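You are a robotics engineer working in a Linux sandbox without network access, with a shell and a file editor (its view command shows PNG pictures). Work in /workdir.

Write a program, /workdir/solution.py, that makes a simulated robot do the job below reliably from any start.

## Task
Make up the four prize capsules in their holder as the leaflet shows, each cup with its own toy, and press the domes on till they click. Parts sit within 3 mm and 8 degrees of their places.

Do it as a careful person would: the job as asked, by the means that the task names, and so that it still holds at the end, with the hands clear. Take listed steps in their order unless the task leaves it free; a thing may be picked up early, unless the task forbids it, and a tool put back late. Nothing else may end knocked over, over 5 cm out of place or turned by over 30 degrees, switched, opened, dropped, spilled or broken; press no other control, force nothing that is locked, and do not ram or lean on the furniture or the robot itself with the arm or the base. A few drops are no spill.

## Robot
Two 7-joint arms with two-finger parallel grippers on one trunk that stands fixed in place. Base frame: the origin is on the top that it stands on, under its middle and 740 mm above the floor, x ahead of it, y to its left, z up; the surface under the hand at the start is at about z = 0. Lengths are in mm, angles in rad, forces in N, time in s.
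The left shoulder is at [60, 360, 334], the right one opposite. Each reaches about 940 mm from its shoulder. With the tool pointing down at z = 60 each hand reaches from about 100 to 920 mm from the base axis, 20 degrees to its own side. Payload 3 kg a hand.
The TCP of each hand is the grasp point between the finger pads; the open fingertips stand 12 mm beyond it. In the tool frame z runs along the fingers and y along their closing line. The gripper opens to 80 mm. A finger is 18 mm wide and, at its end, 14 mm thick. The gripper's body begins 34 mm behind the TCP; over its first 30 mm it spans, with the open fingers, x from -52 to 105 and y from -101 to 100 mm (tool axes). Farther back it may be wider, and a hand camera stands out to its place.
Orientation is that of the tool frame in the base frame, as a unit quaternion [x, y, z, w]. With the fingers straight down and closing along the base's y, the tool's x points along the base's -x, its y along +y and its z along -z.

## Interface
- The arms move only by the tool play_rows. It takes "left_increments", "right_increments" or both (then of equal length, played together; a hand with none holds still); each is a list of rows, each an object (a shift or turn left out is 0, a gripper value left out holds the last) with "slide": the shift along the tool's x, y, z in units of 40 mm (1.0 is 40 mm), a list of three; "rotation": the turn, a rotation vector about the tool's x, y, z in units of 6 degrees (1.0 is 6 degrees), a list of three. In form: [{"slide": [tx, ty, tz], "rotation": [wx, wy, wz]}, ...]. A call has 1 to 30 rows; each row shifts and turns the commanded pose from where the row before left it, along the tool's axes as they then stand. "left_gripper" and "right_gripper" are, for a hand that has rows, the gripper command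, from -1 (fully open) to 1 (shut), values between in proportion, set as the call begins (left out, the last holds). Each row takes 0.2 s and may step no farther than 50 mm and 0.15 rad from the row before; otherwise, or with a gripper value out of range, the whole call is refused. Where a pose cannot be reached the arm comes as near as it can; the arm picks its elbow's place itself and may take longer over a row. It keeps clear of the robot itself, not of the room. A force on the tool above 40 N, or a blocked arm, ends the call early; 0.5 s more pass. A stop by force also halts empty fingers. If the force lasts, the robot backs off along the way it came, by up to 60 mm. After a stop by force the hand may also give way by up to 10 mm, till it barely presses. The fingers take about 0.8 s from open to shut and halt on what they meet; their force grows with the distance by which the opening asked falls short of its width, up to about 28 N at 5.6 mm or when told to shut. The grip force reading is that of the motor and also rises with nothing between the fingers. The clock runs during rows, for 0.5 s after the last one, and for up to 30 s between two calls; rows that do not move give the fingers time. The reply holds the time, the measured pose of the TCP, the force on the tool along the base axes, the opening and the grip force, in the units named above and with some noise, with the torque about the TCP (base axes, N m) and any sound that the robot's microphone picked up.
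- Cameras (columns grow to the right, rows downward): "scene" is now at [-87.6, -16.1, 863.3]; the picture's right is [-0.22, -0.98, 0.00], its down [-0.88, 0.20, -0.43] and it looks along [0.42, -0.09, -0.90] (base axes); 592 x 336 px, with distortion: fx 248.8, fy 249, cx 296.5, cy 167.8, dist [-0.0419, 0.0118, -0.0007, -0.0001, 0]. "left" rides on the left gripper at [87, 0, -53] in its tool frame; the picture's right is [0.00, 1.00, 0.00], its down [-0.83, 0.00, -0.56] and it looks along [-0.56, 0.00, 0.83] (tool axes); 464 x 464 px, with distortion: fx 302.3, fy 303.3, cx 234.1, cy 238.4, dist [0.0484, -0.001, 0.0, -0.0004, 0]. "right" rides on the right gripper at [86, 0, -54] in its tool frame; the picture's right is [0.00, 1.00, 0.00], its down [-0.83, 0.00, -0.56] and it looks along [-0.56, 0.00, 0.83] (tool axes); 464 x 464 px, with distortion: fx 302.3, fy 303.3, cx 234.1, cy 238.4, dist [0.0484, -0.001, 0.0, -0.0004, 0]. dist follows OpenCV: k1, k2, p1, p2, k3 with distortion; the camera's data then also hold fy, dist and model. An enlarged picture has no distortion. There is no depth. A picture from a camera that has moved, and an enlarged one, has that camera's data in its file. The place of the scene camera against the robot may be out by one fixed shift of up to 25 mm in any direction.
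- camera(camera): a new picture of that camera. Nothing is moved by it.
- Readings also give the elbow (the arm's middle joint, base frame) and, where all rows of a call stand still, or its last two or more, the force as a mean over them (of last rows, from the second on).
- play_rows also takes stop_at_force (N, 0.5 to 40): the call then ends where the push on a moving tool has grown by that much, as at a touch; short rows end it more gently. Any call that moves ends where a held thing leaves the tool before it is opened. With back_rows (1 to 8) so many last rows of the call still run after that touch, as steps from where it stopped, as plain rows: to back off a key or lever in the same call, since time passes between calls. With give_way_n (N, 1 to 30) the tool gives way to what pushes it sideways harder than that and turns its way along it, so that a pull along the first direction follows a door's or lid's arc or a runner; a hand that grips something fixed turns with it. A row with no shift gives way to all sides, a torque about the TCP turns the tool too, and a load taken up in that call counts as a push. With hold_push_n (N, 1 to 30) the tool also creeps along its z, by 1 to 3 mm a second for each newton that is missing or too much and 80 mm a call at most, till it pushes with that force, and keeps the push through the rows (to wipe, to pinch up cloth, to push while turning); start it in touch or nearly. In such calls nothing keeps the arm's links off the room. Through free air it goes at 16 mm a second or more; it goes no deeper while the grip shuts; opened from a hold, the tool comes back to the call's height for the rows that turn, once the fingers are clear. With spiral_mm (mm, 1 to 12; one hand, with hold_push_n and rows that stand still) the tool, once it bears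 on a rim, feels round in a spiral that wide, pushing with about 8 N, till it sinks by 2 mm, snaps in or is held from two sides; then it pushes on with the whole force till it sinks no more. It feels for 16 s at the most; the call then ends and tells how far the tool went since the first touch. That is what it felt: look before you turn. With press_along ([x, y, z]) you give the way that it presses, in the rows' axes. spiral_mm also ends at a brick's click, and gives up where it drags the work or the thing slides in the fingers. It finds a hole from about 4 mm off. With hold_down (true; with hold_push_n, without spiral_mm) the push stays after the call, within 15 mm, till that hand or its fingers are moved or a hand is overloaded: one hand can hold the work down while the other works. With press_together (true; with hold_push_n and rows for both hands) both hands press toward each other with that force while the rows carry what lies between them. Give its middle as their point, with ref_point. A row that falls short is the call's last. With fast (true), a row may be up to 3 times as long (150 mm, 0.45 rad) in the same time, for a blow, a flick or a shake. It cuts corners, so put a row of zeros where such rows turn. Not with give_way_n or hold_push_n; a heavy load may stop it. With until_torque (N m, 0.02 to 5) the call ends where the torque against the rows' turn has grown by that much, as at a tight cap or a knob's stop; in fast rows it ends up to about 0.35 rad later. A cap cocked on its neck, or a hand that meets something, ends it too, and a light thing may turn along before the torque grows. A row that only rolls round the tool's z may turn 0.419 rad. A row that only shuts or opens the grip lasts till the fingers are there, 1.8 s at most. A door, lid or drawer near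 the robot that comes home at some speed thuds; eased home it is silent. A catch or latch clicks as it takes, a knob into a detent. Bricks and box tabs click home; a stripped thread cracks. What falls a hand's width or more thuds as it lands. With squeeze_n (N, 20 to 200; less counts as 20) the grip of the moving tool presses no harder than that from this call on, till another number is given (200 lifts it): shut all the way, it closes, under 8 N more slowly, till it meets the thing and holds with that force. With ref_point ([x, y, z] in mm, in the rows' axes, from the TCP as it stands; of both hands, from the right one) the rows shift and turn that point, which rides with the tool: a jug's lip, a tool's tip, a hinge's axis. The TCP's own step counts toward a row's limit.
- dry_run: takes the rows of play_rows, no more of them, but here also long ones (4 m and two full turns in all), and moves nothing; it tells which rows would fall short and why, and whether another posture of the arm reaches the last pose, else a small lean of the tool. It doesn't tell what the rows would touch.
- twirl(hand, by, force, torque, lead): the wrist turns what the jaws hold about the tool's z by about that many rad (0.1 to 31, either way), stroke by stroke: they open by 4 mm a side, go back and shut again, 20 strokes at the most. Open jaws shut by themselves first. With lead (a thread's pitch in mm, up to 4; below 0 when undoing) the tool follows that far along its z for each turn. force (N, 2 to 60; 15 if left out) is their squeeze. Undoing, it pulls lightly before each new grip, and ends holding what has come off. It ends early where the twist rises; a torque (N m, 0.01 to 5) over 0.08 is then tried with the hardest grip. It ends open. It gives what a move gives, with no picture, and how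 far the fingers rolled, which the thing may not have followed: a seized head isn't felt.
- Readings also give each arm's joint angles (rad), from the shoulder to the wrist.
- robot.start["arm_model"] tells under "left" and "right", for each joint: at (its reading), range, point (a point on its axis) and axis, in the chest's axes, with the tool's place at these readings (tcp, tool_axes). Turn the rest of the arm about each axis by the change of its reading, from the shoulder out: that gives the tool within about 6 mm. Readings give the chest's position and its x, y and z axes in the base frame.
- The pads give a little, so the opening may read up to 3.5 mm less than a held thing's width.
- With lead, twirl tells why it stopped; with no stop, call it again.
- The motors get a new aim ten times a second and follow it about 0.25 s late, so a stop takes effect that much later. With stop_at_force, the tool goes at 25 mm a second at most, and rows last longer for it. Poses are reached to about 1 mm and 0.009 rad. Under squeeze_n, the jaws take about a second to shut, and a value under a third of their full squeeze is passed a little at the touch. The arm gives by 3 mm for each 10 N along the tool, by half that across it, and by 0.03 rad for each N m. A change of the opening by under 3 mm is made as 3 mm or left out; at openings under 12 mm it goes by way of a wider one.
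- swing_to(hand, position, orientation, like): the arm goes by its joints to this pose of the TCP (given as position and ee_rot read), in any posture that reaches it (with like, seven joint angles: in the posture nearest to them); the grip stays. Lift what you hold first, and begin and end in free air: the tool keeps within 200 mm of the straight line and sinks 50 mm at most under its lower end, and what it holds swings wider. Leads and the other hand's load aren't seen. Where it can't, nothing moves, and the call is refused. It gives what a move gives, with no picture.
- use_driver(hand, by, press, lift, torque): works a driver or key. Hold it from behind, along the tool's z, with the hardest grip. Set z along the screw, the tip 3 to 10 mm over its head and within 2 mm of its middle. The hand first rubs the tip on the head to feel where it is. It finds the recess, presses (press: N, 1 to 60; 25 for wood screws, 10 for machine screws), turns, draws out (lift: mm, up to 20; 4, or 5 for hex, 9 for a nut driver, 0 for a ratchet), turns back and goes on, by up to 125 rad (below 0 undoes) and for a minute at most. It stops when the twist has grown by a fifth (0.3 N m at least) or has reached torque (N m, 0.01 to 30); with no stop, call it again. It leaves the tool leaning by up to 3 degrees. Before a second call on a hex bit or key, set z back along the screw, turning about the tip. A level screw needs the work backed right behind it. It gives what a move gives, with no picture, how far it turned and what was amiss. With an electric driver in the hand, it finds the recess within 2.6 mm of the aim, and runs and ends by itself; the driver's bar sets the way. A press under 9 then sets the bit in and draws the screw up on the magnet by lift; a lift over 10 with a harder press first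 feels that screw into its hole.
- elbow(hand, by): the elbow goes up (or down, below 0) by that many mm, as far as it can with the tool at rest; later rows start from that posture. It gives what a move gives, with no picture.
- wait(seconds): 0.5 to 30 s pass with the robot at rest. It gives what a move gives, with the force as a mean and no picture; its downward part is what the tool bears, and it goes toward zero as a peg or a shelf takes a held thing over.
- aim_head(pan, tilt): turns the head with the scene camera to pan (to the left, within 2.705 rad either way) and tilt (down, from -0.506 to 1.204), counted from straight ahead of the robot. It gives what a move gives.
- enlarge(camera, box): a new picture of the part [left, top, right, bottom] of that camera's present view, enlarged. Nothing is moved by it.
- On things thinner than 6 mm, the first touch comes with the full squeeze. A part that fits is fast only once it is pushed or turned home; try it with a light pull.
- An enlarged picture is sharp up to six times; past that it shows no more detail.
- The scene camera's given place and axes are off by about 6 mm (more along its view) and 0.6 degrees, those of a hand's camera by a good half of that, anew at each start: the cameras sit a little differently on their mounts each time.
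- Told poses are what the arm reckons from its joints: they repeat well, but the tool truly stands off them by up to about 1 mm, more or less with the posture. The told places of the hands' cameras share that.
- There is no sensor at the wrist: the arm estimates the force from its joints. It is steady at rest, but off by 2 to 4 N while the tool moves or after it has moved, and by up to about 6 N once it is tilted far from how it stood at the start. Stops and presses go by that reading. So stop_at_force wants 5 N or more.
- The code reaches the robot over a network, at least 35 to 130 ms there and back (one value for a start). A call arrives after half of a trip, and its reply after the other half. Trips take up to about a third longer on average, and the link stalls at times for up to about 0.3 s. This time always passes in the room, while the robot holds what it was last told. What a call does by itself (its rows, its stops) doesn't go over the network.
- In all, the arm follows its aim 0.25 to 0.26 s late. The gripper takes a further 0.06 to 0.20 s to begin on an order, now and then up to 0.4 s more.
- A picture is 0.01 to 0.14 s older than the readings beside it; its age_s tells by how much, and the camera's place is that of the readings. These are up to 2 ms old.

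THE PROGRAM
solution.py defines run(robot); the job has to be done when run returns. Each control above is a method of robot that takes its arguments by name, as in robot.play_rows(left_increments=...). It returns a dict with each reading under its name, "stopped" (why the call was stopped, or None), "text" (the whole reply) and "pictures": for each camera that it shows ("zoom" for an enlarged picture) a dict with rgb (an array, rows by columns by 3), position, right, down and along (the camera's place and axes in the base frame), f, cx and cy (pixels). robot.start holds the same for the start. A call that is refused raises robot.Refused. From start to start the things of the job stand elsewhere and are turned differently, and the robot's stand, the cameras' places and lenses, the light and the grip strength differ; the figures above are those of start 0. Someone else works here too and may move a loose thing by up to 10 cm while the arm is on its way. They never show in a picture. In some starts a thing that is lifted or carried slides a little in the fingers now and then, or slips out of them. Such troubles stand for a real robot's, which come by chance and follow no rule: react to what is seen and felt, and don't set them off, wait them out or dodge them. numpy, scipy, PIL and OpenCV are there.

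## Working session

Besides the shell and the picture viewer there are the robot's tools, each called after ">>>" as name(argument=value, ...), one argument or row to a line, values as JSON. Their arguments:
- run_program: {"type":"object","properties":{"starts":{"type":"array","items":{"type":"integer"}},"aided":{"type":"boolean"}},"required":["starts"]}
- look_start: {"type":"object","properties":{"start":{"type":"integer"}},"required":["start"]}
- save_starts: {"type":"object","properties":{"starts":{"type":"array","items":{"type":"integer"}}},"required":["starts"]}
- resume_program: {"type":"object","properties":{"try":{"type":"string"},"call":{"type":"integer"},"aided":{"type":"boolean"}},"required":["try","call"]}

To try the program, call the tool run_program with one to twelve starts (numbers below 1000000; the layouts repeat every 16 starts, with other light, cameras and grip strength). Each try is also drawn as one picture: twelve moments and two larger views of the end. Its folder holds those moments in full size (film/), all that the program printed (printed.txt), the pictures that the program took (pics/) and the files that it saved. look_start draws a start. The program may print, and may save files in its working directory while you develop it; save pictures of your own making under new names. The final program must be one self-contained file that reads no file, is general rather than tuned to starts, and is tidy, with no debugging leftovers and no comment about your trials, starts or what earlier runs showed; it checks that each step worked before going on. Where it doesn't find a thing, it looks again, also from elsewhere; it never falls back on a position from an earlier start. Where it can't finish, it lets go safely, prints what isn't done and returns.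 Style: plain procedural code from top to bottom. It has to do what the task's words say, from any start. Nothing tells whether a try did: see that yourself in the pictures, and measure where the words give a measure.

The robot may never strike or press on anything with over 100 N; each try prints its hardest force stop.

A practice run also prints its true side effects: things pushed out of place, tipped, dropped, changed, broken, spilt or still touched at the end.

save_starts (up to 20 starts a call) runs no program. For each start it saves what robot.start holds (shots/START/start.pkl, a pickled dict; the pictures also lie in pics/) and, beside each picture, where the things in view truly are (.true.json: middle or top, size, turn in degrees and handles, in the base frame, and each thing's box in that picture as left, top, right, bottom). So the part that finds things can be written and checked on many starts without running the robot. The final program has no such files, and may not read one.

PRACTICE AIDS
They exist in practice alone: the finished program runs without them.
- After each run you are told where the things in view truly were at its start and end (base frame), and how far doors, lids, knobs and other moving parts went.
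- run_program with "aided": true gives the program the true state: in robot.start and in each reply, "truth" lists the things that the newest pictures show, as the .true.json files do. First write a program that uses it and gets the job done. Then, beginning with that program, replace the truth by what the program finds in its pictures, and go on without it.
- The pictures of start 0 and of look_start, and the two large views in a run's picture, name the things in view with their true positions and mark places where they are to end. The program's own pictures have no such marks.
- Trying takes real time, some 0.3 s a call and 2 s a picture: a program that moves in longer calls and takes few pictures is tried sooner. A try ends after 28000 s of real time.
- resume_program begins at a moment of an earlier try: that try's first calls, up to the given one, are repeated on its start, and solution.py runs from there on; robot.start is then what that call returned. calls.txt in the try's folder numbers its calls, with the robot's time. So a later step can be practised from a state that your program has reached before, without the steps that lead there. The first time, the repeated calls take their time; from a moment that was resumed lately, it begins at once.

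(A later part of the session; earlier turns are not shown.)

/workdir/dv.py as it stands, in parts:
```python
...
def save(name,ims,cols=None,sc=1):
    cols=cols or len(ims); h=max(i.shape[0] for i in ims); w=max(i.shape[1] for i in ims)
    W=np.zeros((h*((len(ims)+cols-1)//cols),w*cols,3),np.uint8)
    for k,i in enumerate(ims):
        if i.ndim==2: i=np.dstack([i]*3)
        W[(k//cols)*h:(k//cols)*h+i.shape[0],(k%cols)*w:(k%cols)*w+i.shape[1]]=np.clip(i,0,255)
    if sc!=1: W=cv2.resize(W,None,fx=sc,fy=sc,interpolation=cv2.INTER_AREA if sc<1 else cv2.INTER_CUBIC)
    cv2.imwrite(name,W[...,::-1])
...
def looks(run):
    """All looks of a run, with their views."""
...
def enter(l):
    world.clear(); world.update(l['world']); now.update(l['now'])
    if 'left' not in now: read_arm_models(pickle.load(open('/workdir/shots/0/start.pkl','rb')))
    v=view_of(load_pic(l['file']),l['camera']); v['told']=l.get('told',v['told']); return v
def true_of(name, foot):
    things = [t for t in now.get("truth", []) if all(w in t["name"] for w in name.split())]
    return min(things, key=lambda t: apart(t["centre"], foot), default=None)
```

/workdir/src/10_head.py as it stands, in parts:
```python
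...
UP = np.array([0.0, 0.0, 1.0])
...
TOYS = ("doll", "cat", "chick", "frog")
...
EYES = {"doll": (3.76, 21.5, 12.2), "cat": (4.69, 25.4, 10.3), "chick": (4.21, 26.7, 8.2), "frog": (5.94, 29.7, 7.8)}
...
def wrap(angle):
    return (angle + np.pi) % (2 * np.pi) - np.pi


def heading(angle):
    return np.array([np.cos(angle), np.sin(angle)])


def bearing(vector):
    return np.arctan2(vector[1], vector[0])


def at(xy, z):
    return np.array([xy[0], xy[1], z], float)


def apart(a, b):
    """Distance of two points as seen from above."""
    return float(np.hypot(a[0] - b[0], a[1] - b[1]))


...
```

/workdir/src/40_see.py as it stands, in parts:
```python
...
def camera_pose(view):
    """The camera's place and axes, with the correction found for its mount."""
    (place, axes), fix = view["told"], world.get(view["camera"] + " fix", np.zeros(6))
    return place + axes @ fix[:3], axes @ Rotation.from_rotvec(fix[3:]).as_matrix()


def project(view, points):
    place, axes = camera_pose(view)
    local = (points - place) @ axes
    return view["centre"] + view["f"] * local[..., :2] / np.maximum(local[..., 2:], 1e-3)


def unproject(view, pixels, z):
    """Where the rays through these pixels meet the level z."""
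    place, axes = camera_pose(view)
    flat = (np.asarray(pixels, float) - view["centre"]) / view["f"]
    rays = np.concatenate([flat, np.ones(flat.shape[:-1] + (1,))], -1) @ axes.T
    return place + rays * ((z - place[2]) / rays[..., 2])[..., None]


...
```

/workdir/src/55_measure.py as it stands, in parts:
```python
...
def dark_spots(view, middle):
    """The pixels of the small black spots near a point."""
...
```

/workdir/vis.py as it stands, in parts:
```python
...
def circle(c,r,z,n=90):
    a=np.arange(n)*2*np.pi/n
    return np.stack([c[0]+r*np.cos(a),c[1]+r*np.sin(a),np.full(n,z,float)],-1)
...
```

```bash
cd /workdir && cat src/60_survey.py src/70_handle.py src/80_job.py src/dev_trace.py; cat mk.sh tr.sh dv.py
```

```text
# ---------------------------------------------------------------- getting to know the table

def posts_around(spot):
    """All loose parts and seats but those at `spot`, as upright cylinders."""
    posts = [(*place, *SIZES[kind_of(name)][:2]) for name, place in world["loose"]]
    posts += [(*seat, 32 if top < 40 else 27, top) for seat, top in zip(seats_of(world["holder"]), world["tops"])]
    return [post for post in posts if apart(post, spot) > 20]


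def skyline():
    """What a travelling hand has to pass over."""
    if "holder" not in world:
        return [(0, 0, 1e4, 280)]
    return [(0, 0, 1e4, 36)] + [(*seat, 36, top) for seat, top in zip(seats_of(world["holder"]), world["tops"])]


def clear_the_view():
    """Lift both hands and park them at their own sides."""
    for hand in sorted(HANDS, key=lambda hand: position(hand)[2]):
        park(hand, -0.38 * np.sign(shoulder(hand)[1]))


def head_views():
    """The whole table from the head, and its six parts enlarged."""
    return [look("scene")] + [look("scene", np.array([x, y, 0]), 560) for x in (450, 150) for y in (480, -480, 0)]


def note_parts(found):
    """Keep the loose parts that were seen clearly."""
    for score, name, place in found:
        if score > 0.55 and name not in world["placed"]:
            world["loose"] = [(known, spot) for known, spot in world["loose"]
                              if apart(spot, place) > 22 and (known != name or name == "dome")] + [(name, place)]


def forget(spot):
    world["loose"] = [(name, place) for name, place in world["loose"] if apart(place, spot) > 22]


def survey():
    """Find the holder and read the leaflet. Gives the head camera's views."""
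    for pan, tilt in ((0, 1.1), (0.3, 1.0), (-0.3, 1.0), (0, 1.2)):
        call("aim_head", pan=pan, tilt=tilt)
        now["head view"] = view_of(call("camera", camera="scene")["pictures"]["scene"], "scene")
        views = head_views()
        holder = find_holder(views, (340, 0), (180, 540))
        leaflet = holder is not None and find_leaflet(views, holder)
        plan = leaflet and read_leaflet(leaflet)
        if plan:
            world.update(holder=holder, leaflet=leaflet, cups=plan[0], toys=plan[1])
            return views
    raise Stuck("the holder and its leaflet can't be made out")


def calibrate(hand):
    """Correct the hand's camera by views of the empty holder from three sides. Gives the holder."""
    holder = world["holder"]
    ways = ways_to(hand, holder[:2], 100, 220, holder[2] + np.radians([0, -70, 70]), 80, [])
    families = [[way for way in ways if np.allclose(way["posture"][:6], first["posture"][:6])] for first in ways]
    for family in sorted(families, key=lambda family: sum(way["cost"] - 20 for way in family))[:6]:
        way = min(family, key=lambda way: abs(way["yaw"] - holder[2]))
        found = find_holder([look(hand)], holder[:2], (90, 220)) if take_way(way) else None
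        if found is None or not move(hand, at(found, 100)):
            continue
        views = []
        for way in sorted(family, key=lambda way: way["yaw"]):
            if swing(hand, rolled_to(hand, [joints(hand)], way["yaw"])[0], at(found, 100), way["yaw"]):
                views.append(look(hand))
        found, share = fit_camera(hand, views, found, np.array([4, 4, 7, 0.006, 0.006, 0.006, 10, 10, 0.05]))
        trace("calibrated", hand, len(views), found, share, world[hand + " fix"] * [1, 1, 1, 57, 57, 57])
        if len(views) > 1 and share > 0.6:
            return found
        del world[hand + " fix"]
    raise Stuck(f"the {hand} hand's camera can't make out the holder")


def settle_cameras(views):
    """Calibrate the hands' cameras, and bring the head camera's views in line with theirs."""
    for hand in sorted(HANDS, key=lambda hand: -apart(shoulder(hand), world["holder"])):
        holder = calibrate(hand)
        world["scene fix"] = np.zeros(6)
        shift = holder - find_holder(views, holder[:2], (90, 220))
        world["scene fix"][:3] = at(shift, 0) @ views[0]["told"][1]
        fit_camera("scene", views[1:], holder, np.array([20, 20, 20, 1e-4, 1e-4, 1e-4, 0.01, 0.01, 0.02]))
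        trace("scene fix", camera_pose(views[0])[0] - views[0]["told"][0])
        world.update(holder=holder, leaflet=find_leaflet(views, holder) or world["leaflet"])


def search_by_hand(enough):
    """Look down on one part of the table after another, behind the shoulders first, till `enough` is found."""
    spots = [shoulder(hand)[:2] + [ahead, aside * np.sign(shoulder(hand)[1])]
             for ahead, aside in ((170, 200), (170, -190), (370, 90), (-20, 270), (370, -230)) for hand in HANDS[::-1]]
    for spot in spots:
        if enough():
            return
        ways = [way for hand in HANDS for way in ways_to(hand, spot, 240, 240, TURNS[::2], 80, [])]
        for way in sorted(ways, key=lambda way: way["cost"] + 0.5 * abs(wrap(way["yaw"] - bearing(spot))))[:3]:
            if take_way(way):
                found = find_parts([look(way["hand"])], spot, (240, 240))
                trace("searched", spot, found)
                note_parts(found)
                break


def whereabouts(name):
    """Where loose parts of that name lie. If none is known, all cameras look for one."""
    def known():
        return [place for loose, place in world["loose"] if loose == name]

    if not known():
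        clear_the_view()
        note_parts(find_parts(head_views(), (310, 0), (320, 760)))
        search_by_hand(known)
    if not known():
        raise Stuck(f"the {name} can't be found")
    return known()


# ---------------------------------------------------------------- handling a part
# A part is a dict: its name, its seat's number, the place of its foot, and for a toy the way it faces.

def seat_foot(part):
    return at(seats_of(world["holder"])[part["seat"]], SIZES[kind_of(part["name"])][2])


def hover_height(part):
    """The TCP's height from which a hand looks at the part and comes down on it."""
    return part["foot"][2] + SIZES[kind_of(part["name"])][3] + 46


def carry_plans(part, tried):
    """Pairs of ways, to the part and on to its seat, best first. No pair has a yaw near those `tried`.

    A toy's two yaws differ by the turn that it needs, and best show its face to the camera.
    """
    _, _, level, grip, width = SIZES[kind_of(part["name"])]
    foot, seat, front = part["foot"], seat_foot(part), world["holder"][2]
    onward = front if part["face"] is None else part["face"] + np.pi
    plans = []
    for hand in HANDS:
        picks = ways_to(hand, foot[:2], foot[2] + grip, hover_height(part), onward + TURNS, width + 20,
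                        posts_around(foot))
        drops = ways_to(hand, seat[:2], level + grip, max(*world["tops"], 36) + grip + 10, front + TURNS, width + 10,
                        posts_around(seat))
        for pick in picks:
            aside = abs(wrap(pick["yaw"] - onward))
            fitting = [drop for drop in drops if part["face"] is None
                       or abs(wrap(pick["yaw"] - onward - drop["yaw"] + front)) < 0.01]
            if fitting and all(abs(wrap(pick["yaw"] - yaw)) > 1.5 for yaw in tried):
                costs = (np.array([drop["cost"] + 0.3 * abs(wrap(drop["yaw"] - front)) for drop in fitting])
                         + 0.25 * np.abs([drop["posture"] - pick["posture"] for drop in fitting]).max(1))
                cost = (pick["cost"] + costs.min() + 0.25 * np.abs(pick["posture"] - joints(hand)).max()
                        + 0.5 * (position(other(hand))[2] < 300)
                        + (part["face"] is not None) * (0.8 * min(aside, 1) + 2.5 * (aside > 0.9)))
                plans.append((cost, pick, fitting[costs.argmin()]))
    return [plan[1:] for plan in sorted(plans, key=lambda plan: plan[0])]


def measure(hand, part, reach, level=False):
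    """Look closely within `reach` of the part's place. Tells whether it was measured there.

    With `level`, a cup's or dome's height is measured too.
    """
    kind, foot = kind_of(part["name"]), part["foot"]
    if kind in TOYS:
        view = look(hand, foot + EYES[kind][1] * UP, 36 + 2 * reach)
        found = find_face(view, kind, foot, reach)
        if found:
            part["foot"], part["face"] = found
        trace_part("face", part, found is not None)
        return found is not None
    view = look(hand, foot + BANDS[kind][1] * UP, 62 + 2 * reach)
    found, _, share = measure_band(view, kind, foot, reach, free=(2 * level, 0))
    if share > 0.5:
        part["foot"] = found
    trace_part("band", part, share)
    return share > 0.5


def sight(hand, part):
    """From above, find the part on the table anew. Tells whether it is about there."""
    name, view = part["name"], look(hand)
    if name == "dome":
        spot, _, score = measure_band(view, name, at(part["foot"], 0), 35)
    else:
        score, _, spot = next(found for found in find_parts([view], part["foot"], (150, 150)) if found[1] == name)
        spot = toy_middle(view, spot) if name in TOYS else spot
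    trace("sight", name, score, spot[:2] - part["foot"][:2])
    forget(part["foot"])
    if score < 0.5:
        return False
    if apart(spot, part["foot"]) > 10:
        part["face"] = None
    if part["face"] is None:
        part["foot"] = at(spot, 0)
    note_parts([(1, name, part["foot"][:2])])
    return True


def come_over(part):
    """Bring a hand over the part, ready to grip it. Gives its two ways, or None if the part is gone."""
    tried = []
    for _ in range(8):
        plans = carry_plans(part, tried if part["face"] is None else [])
        blind = not plans
        for pick, drop in (plans or carry_plans(part, []))[:40:4]:
            if take_way(pick):
                break
        else:
            raise Stuck(f"no arm can get to the {part['name']}")
        hand, planned = pick["hand"], part["face"]
        if part["foot"][2] < 6 and not sight(hand, part):
            return None
        if apart(part["foot"], pick["target"]) > 25:
            tried = []
            continue
        measured = measure(hand, part, 9)
        if part["name"] not in TOYS:
            return (pick, drop) if measured else None
        if part["face"] is None and blind:
            return pick, drop
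        if planned is not None and part["face"] is not None and abs(wrap(part["face"] - planned)) < 0.2:
            return dict(pick, yaw=pick["yaw"] + wrap(part["face"] - planned)), drop
        tried.append(pick["yaw"])
    return None


def holds(hand, part):
    return abs(now[hand + "_finger_gap"] - SIZES[kind_of(part["name"])][4]) < 4.5


def in_hand(hand, part):
    """The part's foot in the tool's frame, and how its face is turned against the hand."""
    turn = None if part["face"] is None else wrap(part["face"] - yaw_of(hand))
    return orientation(hand).inv().apply(part["foot"] - position(hand)), turn


def follow(hand, part, hold):
    """Set the part's place from the hand that holds it."""
    part["foot"] = position(hand) + orientation(hand).apply(hold[0])
    part["face"] = None if hold[1] is None else wrap(yaw_of(hand) + hold[1])


def rise(hand, height):
    for _ in range(3):
        if move(hand, at(now[hand]["aim"][0], height), pace=12):
            return


def take_up(part, way):
    """Grip the part and lift it. Gives its hold in the hand, or None."""
    hand, (_, _, _, grip, width) = way["hand"], SIZES[kind_of(part["name"])]
    level, top = part["foot"][2], hover_height(part)
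    set_fingers(hand, width + 20)
    there = (move(hand, at(part["foot"], top), yaw=way["yaw"])
             and move(hand, at(part["foot"], level + grip), pace=12, stop_at_force=10))
    there = there and (measure(hand, part, 5, level=True) or part["name"] in TOYS)
    if there and apart(part["foot"], position(hand)) < 3:
        set_fingers(hand, 0, squeeze_n=20)
        trace("gripped", now[hand + "_finger_gap"], position(hand))
        if holds(hand, part):
            forget(part["foot"])
            offset, turn = in_hand(hand, part)
            now[hand]["load"] = grip
            rise(hand, top)
            return offset * [1, 0, 1], turn
        set_fingers(hand, width + 20)
    part["foot"][2] = level
    rise(hand, top)
    return None


def line_up(hand, hold, goal, yaw, within):
    """Bring the held part's foot to `goal`. The arm follows no tiny step, so it comes at it anew in short hops."""
    target = goal - pointing_down(yaw).apply(hold[0])
    move(hand, target, yaw=yaw, pace=8, stop_at_force=10)
    for hop in range(14):
        miss = at(goal - position(hand) - orientation(hand).apply(hold[0]), 0)
        trace("line up", miss[:2], position(hand)[2] - target[2])
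        if np.linalg.norm(miss) < within * (1 + hop / 14) or now["stopped"]:
            break
        move(hand, target + at(2 * heading(2.4 * hop), 4), target, pace=5)
    return not now["stopped"]


def push(hand):
    return now[hand + "_wrist_force"][2]


def press(hand, travel, most):
    """Press down in small steps till a click, or with `most` newtons, and ease off. Tells whether it clicked."""
    snaps, unloaded = now["snaps"], push(hand)
    for _ in range(round((travel + most / 3) / 1.5)):
        going = sink(hand, 1.5)
        trace("press", position(hand), push(hand) - unloaded, now["snaps"] - snaps, now[hand + "_finger_gap"])
        if now["snaps"] > snaps or push(hand) - unloaded > most or not going:
            break
    bent = position(hand)[2] - now[hand]["aim"][0][2]
    if bent > 2:
        sink(hand, 1 - bent)
    trace("eased", position(hand), push(hand) - unloaded)
    return now["snaps"] > snaps


def set_down(hand, part, hold):
    """From over its seat, put the held part in its place and let go."""
    kind, goal = kind_of(part["name"]), seat_foot(part)
    _, height, level, grip, width = SIZES[kind]
    ready = {"cup": 25.0, "dome": 42.0}.get(kind, 42.0)
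    follow(hand, part, hold)
    if kind == "dome":
        line_up(hand, hold, at(goal, 54), yaw_of(hand), 5)
        follow(hand, part, hold)
    view = look(hand, (at(goal, 25) + part["foot"] + 15 * UP) / 2, 110)
    under, _, share = measure_band(view, *(("seat", at(goal, 0)) if kind == "cup" else ("cup", at(goal, FLOOR))), 4)
    trace("under", under - goal, share)
    yaw = yaw_of(hand)
    if kind in TOYS:
        before = dict(part)
        if measure(hand, part, 5):
            hold = in_hand(hand, part)
            trace("held", orientation(hand).inv().apply(part["foot"] - before["foot"]), before["face"] and np.degrees(wrap(part["face"] - before["face"])))
        if hold[1] is not None:
            yaw = world["holder"][2] + np.pi - hold[1]
    else:
        view = look(hand, part["foot"] + BANDS[kind][1] * UP, 70)
        squash = max(0.01, ({"cup": 50.6, "dome": 51.5}[kind] - now[hand + "_finger_gap"]) / 2)
        for free in ((3, 0.1), (3, 0), (0, 0)):
            found, lean, share = measure_band(view, kind, part["foot"], 4, free=free, squash=squash)
            trace("held", free, squash, orientation(hand).inv().apply(found - part["foot"]), lean * [57, 57, 1], share)
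        part["foot"] = found
        hold = in_hand(hand, part)
    trace_part("over", part, 0)
    clicked = False
    if line_up(hand, hold, at(under, ready), yaw, 0.3 if kind == "dome" else 0.6):
        aim = now[hand]["aim"][0]
        if kind == "dome":
            sink(hand, ready - level - 3, pace=5)
            clicked = press(hand, 3, 30)
        else:
            move(hand, aim - (ready - level - 0.3) * UP if kind == "cup" else at(aim, 38 + TIP + 1.5), pace=6, stop_at_force=8)
        trace("down", position(hand), now["stopped"], push(hand))
    follow(hand, part, hold)
    part["foot"][2] = level
    if kind in TOYS:
        set_fingers(hand, now[hand + "_finger_gap"] + 1.6)
    set_fingers(hand, width + 12)
    now[hand]["load"] = 0.0
    world["tops"][part["seat"]] = level + height
    rise(hand, hover_height(part))
    return clicked


# ---------------------------------------------------------------- the job

def sits_right(hand, part):
    """Whether a cup or toy, as the hand's camera shows it, is in its place."""
    kind, goal = kind_of(part["name"]), seat_foot(part)
    if apart(part["foot"], goal) > 12 or not measure(hand, part, 6):
        return False
    ring, _, share = measure_band(look(hand, at(goal, 25), 75), "seat", at(goal, 0), 3)
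    askew = abs(wrap(part["face"] - world["holder"][2] - np.pi)) if kind in TOYS else 0
    trace("sits", part["name"], part["foot"] - ring, share, np.degrees(askew))
    return share > 0.3 and apart(part["foot"], ring) < 1.2 and askew < np.radians(4)


def put_in(name, seat):
    """Fetch a part and put it in its place, over again till it sits right."""
    part = None
    for _ in range(8):
        if part is None:
            spot = min(whereabouts(name), key=lambda place: apart(place, seats_of(world["holder"])[seat]))
            part = {"name": name, "seat": seat, "foot": at(spot, 0), "face": None}
        trace("=====", name, seat, part["foot"])
        ways = come_over(part)
        if not ways:
            forget(part["foot"])
            part = None
            continue
        hand = ways[0]["hand"]
        if name != "dome" and sits_right(hand, part):
            return
        hold = take_up(part, ways[0])
        if not hold:
            continue
        arrived = take_way(ways[1])
        if not holds(hand, part) or not arrived:
            follow(hand, part, hold)
            trace_part("LOST", part, (arrived, now["stopped"], now[hand + "_finger_gap"]))
            set_fingers(hand, 70)
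            now[hand]["load"] = 0.0
            look(hand)
            trace_part("LOST", part, 0)
            part = None
            continue
        clicked = set_down(hand, part, hold)
        if name == "dome":
            view = look(hand, seat_foot(part), 75)
            trace("capsule", clicked, measure_band(view, "dome", seat_foot(part), 4), measure_band(view, "seat", at(seat_foot(part), 0), 3),
                  find_face(view, world["toys"][seat], at(seat_foot(part), 16), 8))
            trace_seat(seat)
            return
        if sits_right(hand, part):
            return
    raise Stuck(f"the {name} doesn't get into its place")


def run(robot):
    now.update(robot.start, robot=robot, snaps=0)
    world.update(loose=[], placed=[], tops=[BANDS["seat"][1]] * 4)
    read_arm_models(robot.start)
    for hand in HANDS:
        take_aim_from_readings(hand)
        note_mount(hand, robot.start["pictures"][hand])
        rise(hand, 390)
    try:
        clear_the_view()
        views = survey()
        settle_cameras(views)
        note_parts(find_parts(views, (310, 0), (320, 760)))
        search_by_hand(lambda: len(world["loose"]) >= 12)
        trace("loose", world["loose"])
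        for names in (world["cups"], world["toys"], ["dome"] * 4):
            for seat, name in enumerate(names):
                put_in(name, seat)
                world["placed"] += [name] * (name != "dome")
        clear_the_view()
    except Stuck as reason:
        print("Not done:", reason)


np.set_printoptions(precision=2, suppress=True, linewidth=200, legacy="1.25")
LOG = open("trace.txt", "w")


def trace(*a):
    print(f"[{now.get('t', 0):.0f}]", *[round(float(x), 2) if isinstance(x, (float, np.floating)) else x for x in a], file=LOG, flush=True)


def true_of(name, foot):
    words = name.split()
    things = [t for t in now.get("truth", []) if all(w in t["name"] for w in words)]
    return min(things, key=lambda t: apart(t["centre"], foot), default=None)


def trace_part(tag, part, extra):
    t = true_of(part["name"], part["foot"])
    more = ""
    if t:
        more = f"| err {part['foot'] - at(t['centre'], t['foot_top_z'][0])} tilt {t['tilt']}"
        if part["face"] is not None:
            more += f" yaw err {np.degrees(wrap(part['face'] - np.radians(t['yaw'] - 90))):.1f}"
    trace(tag, part["name"], part["foot"], part["face"] and round(np.degrees(part["face"]), 1), extra, more)


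def trace_seat(seat):
    spot = seats_of(world["holder"])[seat]
    trace("TRUE", [(t["name"].split()[-1], np.array(t["centre"]) - at(spot, 0), t["yaw"], t["tilt"]) for t in now.get("truth", []) if apart(t["centre"], spot) < 25])


import copy
import pickle
import sys
LOOKS = open("looks.pkl", "wb")
plain_look = look


def look(camera, point=None, width=None):
    view = plain_look(camera, point, width)
    frame = sys._getframe(1)
    pickle.dump({"camera": camera, "told": view["told"], "point": point, "width": width, "by": frame.f_code.co_name, "from": frame.f_back.f_code.co_name,
                 "part": copy.deepcopy(frame.f_locals.get("part")), "world": copy.deepcopy(world),
                 "now": {k: v for k, v in now.items() if k not in ("robot", "left", "right", "head view", "arm_model", "text")}}, LOOKS)
    LOOKS.flush()
    return view
#!/bin/bash
cat src/[0-8]*.py src/dev_trace.py "$@" > solution.py; python3 -m py_compile solution.py
#!/bin/bash
# tr.sh RUN FROM-PATTERN [TO-PATTERN]
grep -v -E "\] (swing|route|searched|votes|holder|leaflet width)" runs/$1*/trace.txt | sed -n "/$2/,${3:+/}${3:-\$}${3:+/}p" | cut -c1-${W:-200}
import json,glob,pickle,sys,time,re
exec(''.join(open(f).read() for f in sorted(glob.glob('/workdir/src/[0-8]*.py'))))
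np.set_printoptions(precision=2,suppress=True,linewidth=170)
def trace(*a): print(*a)
def load_pic(f):
    p=json.load(open(f[:-4]+'.json')); p['rgb']=cv2.imread(f)[...,::-1].copy(); return p
def save(name,ims,cols=None,sc=1):
    cols=cols or len(ims); h=max(i.shape[0] for i in ims); w=max(i.shape[1] for i in ims)
    W=np.zeros((h*((len(ims)+cols-1)//cols),w*cols,3),np.uint8)
    for k,i in enumerate(ims):
        if i.ndim==2: i=np.dstack([i]*3)
        W[(k//cols)*h:(k//cols)*h+i.shape[0],(k%cols)*w:(k%cols)*w+i.shape[1]]=np.clip(i,0,255)
    if sc!=1: W=cv2.resize(W,None,fx=sc,fy=sc,interpolation=cv2.INTER_AREA if sc<1 else cv2.INTER_CUBIC)
    cv2.imwrite(name,W[...,::-1])
def truth0(i): return json.load(open(f'/workdir/shots/{i%16}/pics/000_scene.true.json'))['things']
def looks(run):
    """All looks of a run, with their views."""
    fs=sorted(glob.glob(f'{run}/pics/*_zoom.png'),key=lambda f:int(f.split('/')[-1].split('_')[0])); out=[]
    with open(f'{run}/looks.pkl','rb') as h:
        for f in fs:
            try: l=pickle.load(h)
            except EOFError: break
            l['file']=f; l['run']=run; out.append(l)
    return out
def enter(l):
    world.clear(); world.update(l['world']); now.update(l['now'])
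    if 'left' not in now: read_arm_models(pickle.load(open('/workdir/shots/0/start.pkl','rb')))
    v=view_of(load_pic(l['file']),l['camera']); v['told']=l.get('told',v['told']); return v
def true_of(name, foot):
    things = [t for t in now.get("truth", []) if all(w in t["name"] for w in name.split())]
    return min(things, key=lambda t: apart(t["centre"], foot), default=None)
```

```bash
cd /workdir && cat t_probe.py && cat e11.py && ./mk.sh
```

```text
from dv import *
D=pickle.load(open('runs/018_start0/probe.pkl','rb')); read_arm_models(pickle.load(open('shots/0/start.pkl','rb')))
h='left'
print(now['left']['range'].T,now['right']['range'].T)
for hh in HANDS:
    P,A,tcp,tool=forward(hh,np.array([0,0,0,1.57,0,1.57,0])); print(hh,P[0].round().tolist(),A[0].round(1).tolist(),tcp.round())
Q=np.array([d['after'] if d['ok'] else d['q'] for d in D]); ok=np.array([d['ok'] for d in D])
P,A,tcp,tool=forward(h,Q)
def strung(rods,n=6): return np.stack([np.column_stack([a+s*(b-a),np.full(len(a),r)]) for a,b,r in rods for s in np.linspace(0,1,n)],1)
top,elbow,wrist=P[:,1],P[:,3],P[:,5]; foot=top*[1,1,0]
for sg in (1,-1):
    side=sg*A[:,5]; back=A[:,4]*np.sign(((elbow-wrist)*A[:,4]).sum(1))[:,None]
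    w0=wrist-side*((wrist-P[:,4])*side).sum(1)[:,None]
    low=strung([(w0,w0+80*side,52),(w0+95*side+50*back,w0+75*side+150*back,25),(w0+50*side+180*back,w0+230*back,50),(w0+230*back,w0+300*back,56),(tcp-245*tool[:,:,2],tcp-160*tool[:,:,2],46)])
    st=strung([(foot+40*UP,foot+100*UP,80),(foot+150*UP,top,60),(top-80*A[:,1],top+80*A[:,1],55)])
    up=strung([(top,top+170*A[:,2]*np.sign(((elbow-top)*A[:,2]).sum(1))[:,None],56)])
    palm=hand_balls(tcp,tool,80)
    F=np.column_stack([between(low[:,:12],st),between(low[:,:12],up),between(low[:,24:],st),between(low,MAST[None]),between(palm,st),between(palm,MAST[None])])
    print('sign',sg); print(np.percentile(F[ok],[0,1,3,10],axis=0).round())
    if sg==int(sys.argv[1]): print(F[~ok].round().astype(int).tolist())
    print('refused min',np.sort(F[~ok].min(1)).round())
d=np.linalg.norm(low[:,:,None,:3]-MAST[:,:3],axis=3)-low[:,:,None,3]-MAST[:,3]
for k in np.argsort(F[:,3])[:34]:
    i,j=np.unravel_index(d[k].argmin(),d[k].shape); print('ok ' if ok[k] else 'REF',D[k]['n'],round(F[k,3]),'rod',i//6,i%6,low[k,i,:3].round(),MAST[j,:3].round(), 'others',np.delete(F[k],3).min().round(),(D[k]['after']-D[k]['q']).round(2) if ok[k] and np.abs(D[k]['after']-D[k]['q']).max()>.1 else '')
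print(F[~ok].round().astype(int).tolist())


def run(robot):
    now.update(robot.start, robot=robot, snaps=0)
    world.update(loose=[], placed=[], tops=[BANDS["seat"][1]] * 4)
    read_arm_models(robot.start)
    for hand in HANDS:
        take_aim_from_readings(hand)
        note_mount(hand, robot.start["pictures"][hand])
        rise(hand, 390)
    clear_the_view()
    survey()
    rng = np.random.default_rng(1); D = []; h = "left"
    hub = reach_down(h, [plain_posture(h, -0.6)], np.array([340, 170, 170]))[0][0]
    travel(h, hub)
    n = 0
    while n < 70:
        spot = rng.uniform([-40, -200], [300, 600])
        if np.linalg.norm(spot) < 100 or not (110 < apart(spot, shoulder(h)) < 270 or np.linalg.norm(spot) < 200): continue
        W = ways_to(h, spot, 75, 75, TURNS, 69, [])
        if not W: continue
        w = W[rng.integers(min(len(W), 25))]
        ends = np.array([joints(h), w["posture"]])
        needed = np.minimum(clearances(h, ends).min(0) - [6, 3, 4], [15, 30, 15])
        stops = route(h, *ends, needed)
        if not stops: continue
        n += 1; path = [joints(h)]
        for s in stops: path += list(np.linspace(path[-1], s, int(np.abs(s - path[-1]).max() / 0.45) + 2)[1:])
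        done = [path[0]]
        for q in path[1:]:
            before = joints(h); ok = swing(h, q)
            D.append(dict(n=n, before=before, q=q, after=joints(h), ok=ok, idle=joints("right"), stopped=now["stopped"], text=now["text"], pos=position(h)))
            if not ok: break
            done.append(joints(h))
        for q in done[::-1][1:][1::2] + [hub]: swing(h, q)
        if np.abs(joints(h) - hub).max() > 0.3 and not travel(h, hub):
            robot.swing_to(hand=h, position=[340, 170, 170], orientation=[0, 1, 0, 0]); call("wait", seconds=0.5); travel(h, hub)
        pickle.dump(D, open("probe.pkl", "wb"))
```

>>> run_program(
  starts=[0],
  aided=true,
)

```text
start 0: the program ran to its end; ended at 410 s after 301 calls; force stops 0; side effects: none; picture: runs/019_start0/film.png
truly, at the start (base frame, mm): pink capsule cup middle [82.0, 184.0, 13.0], turned 34.0 degrees; toy doll middle [198.0, -45.0, 16.0], turned 23.0 degrees; blue capsule cup middle [312.0, 185.0, 13.0], turned 163.0 degrees; toy cat middle [306.0, 258.0, 18.0], turned 11.0 degrees; orange capsule cup middle [229.0, 289.0, 13.0], turned -108.0 degrees; toy chick middle [118.0, -204.0, 16.0], turned 118.0 degrees; purple capsule cup middle [391.0, 300.0, 13.0], turned -136.0 degrees; toy frog middle [197.0, 8.0, 15.0], turned 126.0 degrees; clear capsule dome middle [216.0, -342.0, 16.0], turned 37.0 degrees; clear capsule dome middle [400.0, -273.0, 16.0], turned 149.0 degrees; clear capsule dome middle [82.0, -117.0, 16.0], turned 34.0 degrees; clear capsule dome middle [193.0, -434.0, 16.0], turned -82.0 degrees; capsule leaflet middle [575.0, 34.0, 133.0], turned -83.0 degrees; gift box leaflet middle [851.0, 280.0, 133.0], turned 90.0 degrees
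truly, at the end (base frame, mm): pink capsule cup middle [290.0, 40.0, 25.0], turned -11.0 degrees; toy doll middle [290.0, 39.0, 32.0], turned -91.0 degrees; blue capsule cup middle [290.0, -40.0, 25.0], turned 178.0 degrees; toy cat middle [291.0, -39.0, 34.0], turned -90.0 degrees; orange capsule cup middle [290.0, -120.0, 25.0], turned 162.0 degrees; toy chick middle [290.0, -121.0, 32.0], turned -91.0 degrees; purple capsule cup middle [290.0, -199.0, 25.0], turned -136.0 degrees; toy frog middle [288.0, -201.0, 31.0], turned -91.0 degrees; clear capsule dome middle [216.0, -342.0, 16.0], turned 37.0 degrees; clear capsule dome middle [400.0, -273.0, 16.0], turned 149.0 degrees; clear capsule dome middle [82.0, -117.0, 16.0], turned 34.0 degrees; clear capsule dome middle [193.0, -434.0, 16.0], turned -82.0 degrees; capsule leaflet middle [575.0, 34.0, 133.0], turned -83.0 degrees
Not done: the frog can't be found
```

```bash
cd /workdir && W=220 ./tr.sh 019 "=====" | cut -c1-220 | tail -120
```

```text
[109] under [  0.01  -0.03 -12.  ] 0.6
[109] held (3, 0.1) 0.45 [-1.02  0.19  0.53] [ 0.26 -0.22  0.46] 0.94
[109] held (3, 0) 0.45 [-0.19  0.15  0.07] [ 0.   -0.    0.63] 0.94
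[109] held (0, 0) 0.45 [-0.09  0.14 -0.  ] [-0.    0.    0.66] 0.94
[109] over orange cup [ 289.86 -120.01   48.51] None 0 | err [-0.14  0.99  0.51] tilt 0
[111] line up [-0.01 -0.06] 0.41
[112] down [ 289.4 -120.3   36.2] None -0.1
[116] band orange cup [ 289.79 -119.7    12.  ] None 1.0 | err [-0.21  0.3   0.  ] tilt 0
[116] sits orange cup [-0.14  0.09 12.  ] 0.42 0.0
[116] ===== purple cup 3 [391.  301.5   0. ]
[125] sight purple cup 0.81 [ 3. -3.]
[125] band purple cup [391.5  300.15  -0.  ] None 1.0 | err [ 0.5   0.15 -0.  ] tilt 0
[131] band purple cup [391.84 300.25   0.16] None 1.0 | err [0.84 0.25 0.16] tilt 0
[134] gripped 49.7 [391.8 300.1  24.1]
[140] under [  1.14  -0.08 -12.  ] 0.46
[140] held (3, 0.1) 0.45 [-1.16  0.24  0.66] [-0.4  -0.25  0.47] 1.0
[140] held (3, 0) 0.45 [0.01 0.22 0.04] [-0.    0.    0.71] 1.0
[140] held (0, 0) 0.45 [ 0.06  0.22 -0.  ] [-0.    0.    0.73] 1.0
[140] over purple cup [ 290.02 -200.21   47.76] None 0 | err [ 1.02 -0.21 -0.24] tilt 0
[142] line up [0.08 0.12] -0.24
[143] down [ 291.1 -200.2   36.5] None 0.0
[147] band purple cup [ 291.08 -199.99   12.  ] None 1.0 | err [ 1.08 -0.99  0.  ] tilt 0
[147] sits purple cup [ 0.3   0.22 12.  ] 0.38 0.0
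[147] ===== doll 0 [196. -45.   0.]
[149] sight doll 1.0 [ 3.78 -1.35]
[149] face doll [199.78 -46.35   0.  ] None False | err [ 1.78 -1.35  0.  ] tilt 0
[152] sight doll 1.0 [-1.6  -0.89]
[152] face doll [198.18 -47.24   0.  ] None False | err [ 0.18 -2.24  0.  ] tilt 0
[156] sight doll 0.91 [-0.84  2.5 ]
[156] face doll [198.44 -46.13   0.  ] -66.1 True | err [ 0.44 -1.13  0.  ] tilt 0 yaw err 0.9
[158] sight doll 0.9 [-0.41  1.55]
[158] face doll [198.94 -46.51   0.  ] -67.0 True | err [ 0.94 -1.51  0.  ] tilt 0 yaw err -0.0
[164] face doll [198.61 -45.74   0.  ] -66.8 True | err [ 0.61 -0.74  0.  ] tilt 0 yaw err 0.2
[167] gripped 19.4 [198.6 -46.3  34.8]
[174] under [ 0.52 -0.55 -4.  ] 0.79
[174] face doll [290.8   40.32  47.6 ] -179.7 True | err [ 0.8   0.32 -0.4 ] tilt 0 yaw err 0.3
[174] held [-0.05  0.39 -0.  ] 0.45
[174] over doll [290.8   40.32  47.6 ] -179.7 0 | err [ 0.8   0.32 -0.4 ] tilt 0 yaw err 0.3
[176] line up [-0.06  0.16] 0.1
[177] down [290.   39.4  51.2] None 0.6
[183] face doll [290.35  39.42  16.  ] 179.4 True | err [0.35 0.42 0.  ] tilt 0 yaw err 0.4
[183] sits doll [-0.06 -0.73 16.  ] 0.42 0.56
[183] ===== cat 1 [310.  262.5   0. ]
[192] sight cat 0.95 [-2.02 -5.19]
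[192] face cat [307.98 257.31   0.  ] None False | err [ 1.98 -0.69  0.  ] tilt 0
[196] sight cat 0.96 [-1.72  2.94]
[196] face cat [305.82 257.77   0.  ] -80.2 True | err [-0.18 -0.23  0.  ] tilt 0 yaw err -1.2
[198] sight cat 0.97 [-1.07  2.75]
[198] face cat [304.99 257.76   0.  ] -79.4 True | err [-1.01 -0.24  0.  ] tilt 0 yaw err -0.4
[204] face cat [305.52 257.78   0.  ] -79.7 True | err [-0.48 -0.22  0.  ] tilt 0 yaw err -0.7
[207] gripped 21.4 [305.  258.   34.9]
[211] under [ 0.1  0.  -4. ] 0.76
[211] face cat [289.32 -39.46  57.  ] -127.4 True | err [-0.68  0.54  0.  ] tilt 0 yaw err 52.6
[211] held [ 0.18  1.11 -0.  ] 52.72
[211] over cat [289.32 -39.46  57.  ] -127.4 0 | err [-0.68  0.54  0.  ] tilt 0 yaw err 52.6
[214] line up [-0.34 -0.04] -0.7
[215] down [289.3 -41.3  51.7] None 0.6
[221] face cat [289.11 -40.61  16.  ] 127.2 True | err [0.11 0.39 0.  ] tilt 0 yaw err 0.2
[221] sits cat [-0.91 -0.82 16.  ] 0.51 52.8
[221] ===== cat 1 [289.11 -40.61  16.  ]
[231] face cat [289.46 -40.85  16.  ] 127.0 True | err [0.46 0.15 0.  ] tilt 0 yaw err -0.0
[231] face cat [289.47 -40.86  16.  ] 127.2 True | err [0.47 0.14 0.  ] tilt 0 yaw err 0.2
[231] sits cat [-0.95 -0.55 16.  ] 0.53 52.8
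[237] face cat [289.69 -40.8   16.  ] 127.0 True | err [0.69 0.2  0.  ] tilt 0 yaw err 0.0
[240] gripped 21.4 [289.6 -41.5  51.1]
[244] under [ 1.03  0.06 -4.  ] 0.83
[244] face cat [290.69 -39.62  61.1 ] -179.9 True | err [0.69 0.38 0.1 ] tilt 0 yaw err 0.1
[244] held [-0.96  0.18  0.  ] 0.54
[244] over cat [290.69 -39.62  61.1 ] -179.9 0 | err [0.69 0.38 0.1 ] tilt 0 yaw err 0.1
[246] line up [0.5  0.18] -0.2
[247] down [290.2 -39.6  51.7] None 1.8
[253] face cat [290.96 -39.63  16.  ] -179.9 True | err [-0.04 -0.63  0.  ] tilt 0 yaw err 0.1
[253] sits cat [ 0.37  0.5  16.  ] 0.49 0.14
[253] ===== chick 2 [ 116.5 -204.     0. ]
[255] sight chick 0.99 [ 2.57 -1.16]
[255] face chick [ 119.19 -205.43    0.  ] 29.6 True | err [ 1.19 -1.43  0.  ] tilt 0 yaw err 1.6
[258] sight chick 0.96 [-1.19 -0.06]
[258] face chick [ 118.62 -205.1     0.  ] 27.3 True | err [ 0.62 -1.1   0.  ] tilt 0 yaw err -0.7
[264] face chick [ 118.57 -204.96    0.  ] 27.5 True | err [ 0.57 -0.96  0.  ] tilt 0 yaw err -0.5
[267] gripped 18.0 [ 118.3 -205.    34.8]
[272] under [ 0.38 -0.31 -4.  ] 0.81
[272] face chick [ 289.54 -119.71   60.7 ] -179.1 True | err [ 0.54  0.29 -0.3 ] tilt 0 yaw err 0.9
[272] held [-0.22  0.38 -0.  ] 1.13
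[272] over chick [ 289.54 -119.71   60.7 ] -179.1 0 | err [ 0.54  0.29 -0.3 ] tilt 0 yaw err 0.9
[274] line up [-0.04  0.19] 0.2
[276] down [ 290.7 -121.1   51.4] None 0.7
[281] face chick [ 290.43 -121.09   16.  ] 179.1 True | err [ 0.43 -0.09  0.  ] tilt 0 yaw err 0.1
[281] sits chick [-0.13 -1.01 16.  ] 0.48 0.84
[281] ===== frog 3 [193.    7.5   0. ]
[283] sight frog 0.93 [ 6.53 -0.06]
[283] face frog [199.01   8.25   0.  ] 36.1 True | err [2.01 0.25 0.  ] tilt 0 yaw err 0.1
[287] sight frog 0.78 [-1.92 -0.74]
[287] face frog [197.33   7.5    0.  ] 36.3 True | err [ 0.33 -0.5   0.  ] tilt 0 yaw err 0.3
[293] face frog [197.29   7.51   0.  ] 36.5 True | err [ 0.29 -0.49  0.  ] tilt 0 yaw err 0.5
[296] gripped 23.0 [197.7   7.6  30.9]
[302] under [ 0.94  0.55 -4.  ] 0.81
[302] face frog [ 290.12 -199.72   61.2 ] -179.9 True | err [1.12 0.28 0.2 ] tilt 0 yaw err 0.1
[302] held [-0.22  0.34 -0.  ] 0.26
[302] over frog [ 290.12 -199.72   61.2 ] -179.9 0 | err [1.12 0.28 0.2 ] tilt 0 yaw err 0.1
[303] line up [0.69 0.47] 0.5
[304] line up [0.33 0.27] 0.0
[306] down [ 290.2 -200.    51.9] None -1.0
[312] face frog [ 288.93 -201.27   16.  ] 178.8 True | err [ 0.93 -0.27  0.  ] tilt 0 yaw err -0.2
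[312] sits frog [-1.68 -1.26 16.  ] 0.42 1.12
[312] ===== frog 3 [ 288.93 -201.27   16.  ]
[313] face frog [ 288.86 -201.2    16.  ] 178.7 True | err [ 0.86 -0.2   0.  ] tilt 0 yaw err -0.3
[313] face frog [ 288.77 -201.17   16.  ] 178.9 True | err [ 0.77 -0.17  0.  ] tilt 0 yaw err -0.1
[313] sits frog [-1.6  -1.25 16.  ] 0.41 1.02
[321] ===== frog 3 [ 288.77 -201.17   16.  ]
[322] face frog [ 289.03 -201.2    16.  ] 178.8 True | err [ 1.03 -0.2   0.  ] tilt 0 yaw err -0.2
[322] face frog [ 289.07 -201.21   16.  ] 178.6 True | err [ 1.07 -0.21  0.  ] tilt 0 yaw err -0.4
[322] sits frog [-1.42 -1.22 16.  ] 0.38 1.41
[329] ===== frog 3 [ 289.07 -201.21   16.  ]
[330] face frog [ 289.24 -200.88   16.  ] 179.1 True | err [1.24 0.12 0.  ] tilt 0 yaw err 0.1
[330] face frog [ 289.26 -200.96   16.  ] 178.5 True | err [1.26 0.04 0.  ] tilt 0 yaw err -0.5
[330] sits frog [-1.39 -0.98 16.  ] 0.42 1.51
[336] face frog [ 290.07 -201.14   16.  ] 179.5 True | err [ 1.07 -0.14  0.  ] tilt 0 yaw err 0.5
[339] gripped 19.9 [ 290.2 -202.6   52.3]
[342] LOST frog [ 289.68 -200.73   55.71] -180.0 (True, None, 0.0) | err [ 1.68  0.27 39.71] tilt 0 yaw err 1.0
[345] LOST frog [ 289.68 -200.73   55.71] -180.0 0 | err [ 1.68  0.27 39.71] tilt 0 yaw err 1.0
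```

View /workdir/runs/019_start0/film.png

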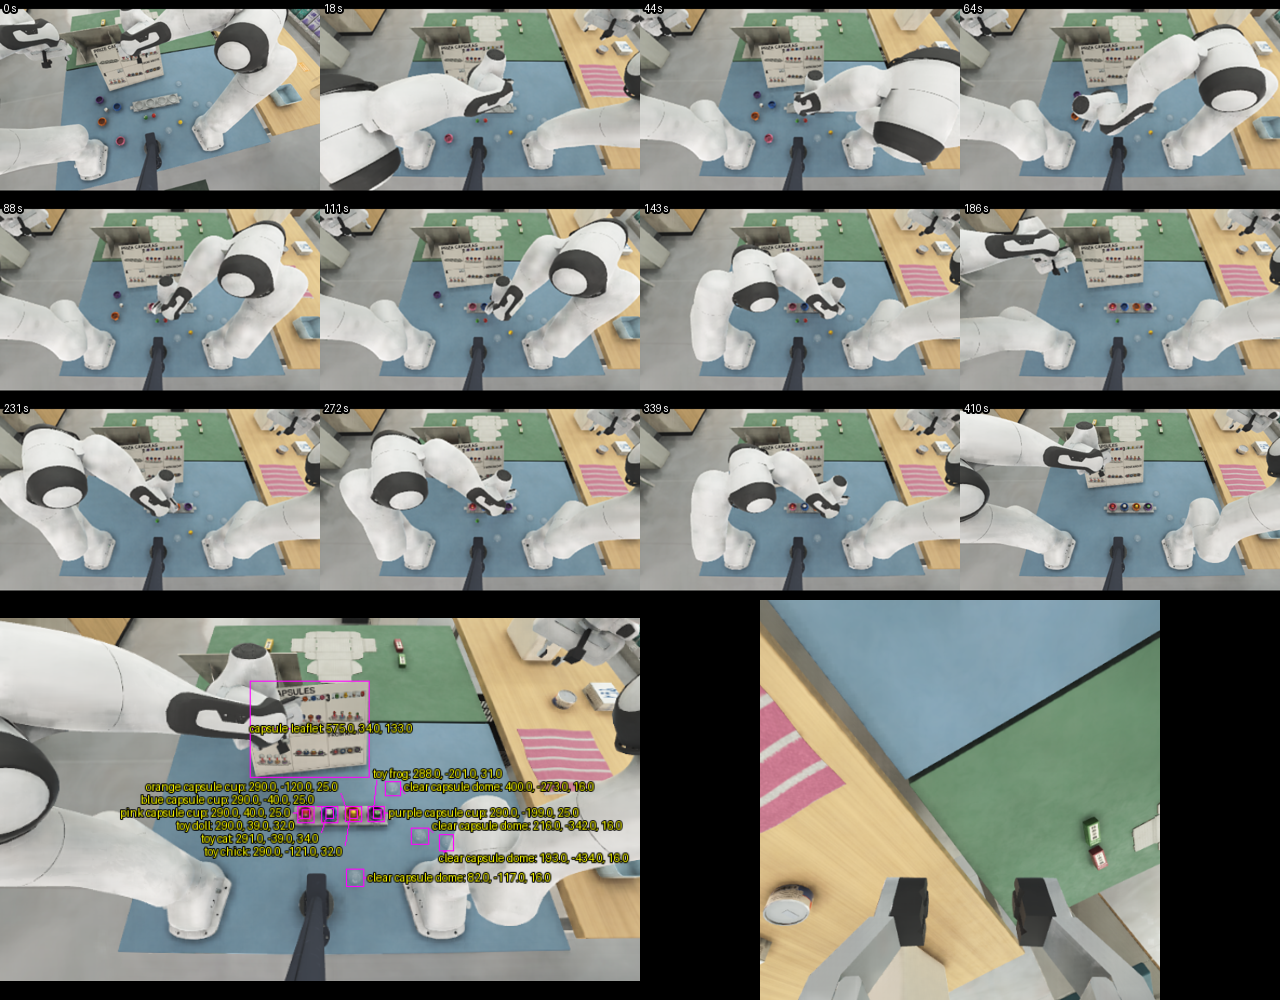

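```bash
cd /workdir && cat > t_a.py <<'E'
from dv import *
L=looks(glob.glob('runs/019*')[0]); ims=[]
for l in L:
    if l['by']=='measure' and l['part']['name'] in TOYS and l['from']=='set_down':
        v=enter(l); p=l['part']; im=v['rgb'].copy()
        for s in dark_spots(v,p['foot']+EYES[p['name']][1]*UP): cv2.circle(im,tuple(np.int32(s)),12,(0,255,0),1)
        ims.append(im); print(l['now']['t'],l['file'])
save('tmp.png',ims,3,0.8)
E
python3 t_a.py
```

```text
174.4 runs/019_start0/pics/159_zoom.png
211.2 runs/019_start0/pics/190_zoom.png
243.8 runs/019_start0/pics/216_zoom.png
272.2 runs/019_start0/pics/240_zoom.png
301.6 runs/019_start0/pics/263_zoom.png
```

View /workdir/tmp.png

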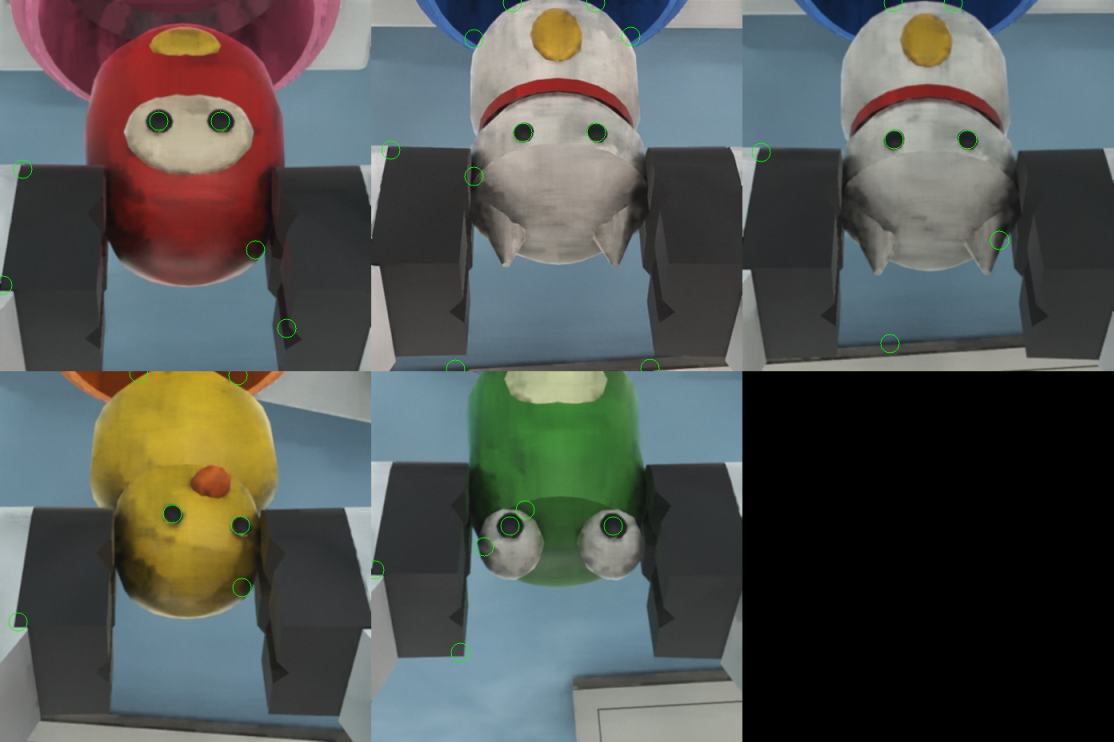

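```bash
cd /workdir && cat > t_a.py <<'E'
from dv import *
rows=[]
for r in sorted(glob.glob('runs/01[3-9]*')):
  if not glob.glob(r+'/looks.pkl'): continue
  for l in looks(r):
    if l['by']=='measure' and l['part']['name'] in TOYS:
        v=enter(l); p=l['part']; t=true_of(p['name'],p['foot'])
        if not t: continue
        half,h,ah=EYES[p['name']]; f=np.radians(t['yaw']-90); c=at(t['centre'],t['foot_top_z'][0]+h)
        eyes=project(v,np.array([c+at(ah*heading(f)+s*half*heading(f+np.pi/2),0) for s in (-1,1)]))
        mid=p['foot']+h*UP; scale=v['f']/np.linalg.norm(mid-camera_pose(v)[0])
        value=cv2.GaussianBlur(v['rgb'].max(2),(0,0),0.15*scale)
        aside=np.degrees(wrap(bearing(camera_pose(v)[0]-c)-f))
        for s in dark_spots(v,mid):
            ring=s+2.1*scale*heading(np.arange(16)*np.pi/8).T
            rv=ndimage.map_coordinates(value,ring.T[::-1],order=1,mode='nearest'); inn=ndimage.map_coordinates(value,(s+0.5*scale*heading(np.arange(8)*np.pi/4).T).T[::-1],order=1,mode='nearest').mean()
            rows.append((p['name'],np.linalg.norm(eyes-s,axis=1).min()/scale<2.2,inn/np.sort(rv)[3],inn/np.median(rv),aside,apart(unproject(v,s,mid[2]),c)))
for n in TOYS:
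    T=np.array([r[2:] for r in rows if r[0]==n and r[1]]); F=np.array([r[2:] for r in rows if r[0]==n and not r[1] and r[5]<20])
    print(n,len(T),len(F)); print(' true',np.percentile(T[:,:2],[5,50,90,100],axis=0).T.round(2).tolist(), T[np.argsort(-T[:,0])[:3]].round(2).tolist()); print(' false',np.percentile(F[:,:2],[0,5,20,50],axis=0).T.round(2).tolist())
E
python3 t_a.py
```

```text
doll 19 12
 true [[0.24, 0.37, 0.54, 0.77], [0.23, 0.31, 0.35, 0.76]] [[0.77, 0.76, -139.53, 15.0], [0.54, 0.35, 5.22, 12.86], [0.54, 0.34, 5.22, 13.68]]
 false [[0.37, 0.38, 0.65, 0.77], [0.32, 0.32, 0.53, 0.64]]
cat 42 50
 true [[0.24, 0.39, 0.72, 1.36], [0.22, 0.34, 0.47, 1.0]] [[1.36, 0.48, -78.45, 12.52], [1.32, 1.0, -18.75, 13.68], [0.89, 0.88, 72.83, 11.81]]
 false [[0.58, 0.73, 0.79, 0.9], [0.38, 0.51, 0.61, 0.69]]
chick 16 8
 true [[0.25, 0.32, 0.47, 0.63], [0.24, 0.28, 0.41, 0.45]] [[0.63, 0.28, 17.86, 8.85], [0.48, 0.45, 81.29, 10.47], [0.47, 0.45, 81.83, 10.02]]
 false [[0.26, 0.27, 0.28, 0.54], [0.24, 0.25, 0.27, 0.47]]
frog 263 237
 true [[0.4, 0.43, 0.46, 1.33], [0.3, 0.34, 0.36, 0.98]] [[1.33, 0.98, 3.9, 10.08], [1.19, 0.78, 4.11, 12.11], [1.06, 0.76, 6.13, 10.05]]
 false [[0.57, 0.69, 0.78, 0.91], [0.43, 0.51, 0.57, 0.63]]
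```

```bash
cd /workdir && sed -e 's/h = "left"/h = "right"/; s/plain_posture(h, -0.6)/plain_posture(h, 0.6)/; s/\[340, 170, 170\]/[340, -170, 170]/g; s/rng.uniform(\[-40, -200\], \[300, 600\])/rng.uniform([-40, -600], [300, 200])/; s/idle=joints("right")/idle=joints("left")/' e11.py > e12.py && ./mk.sh e12.py
```

```text
(no output)
```

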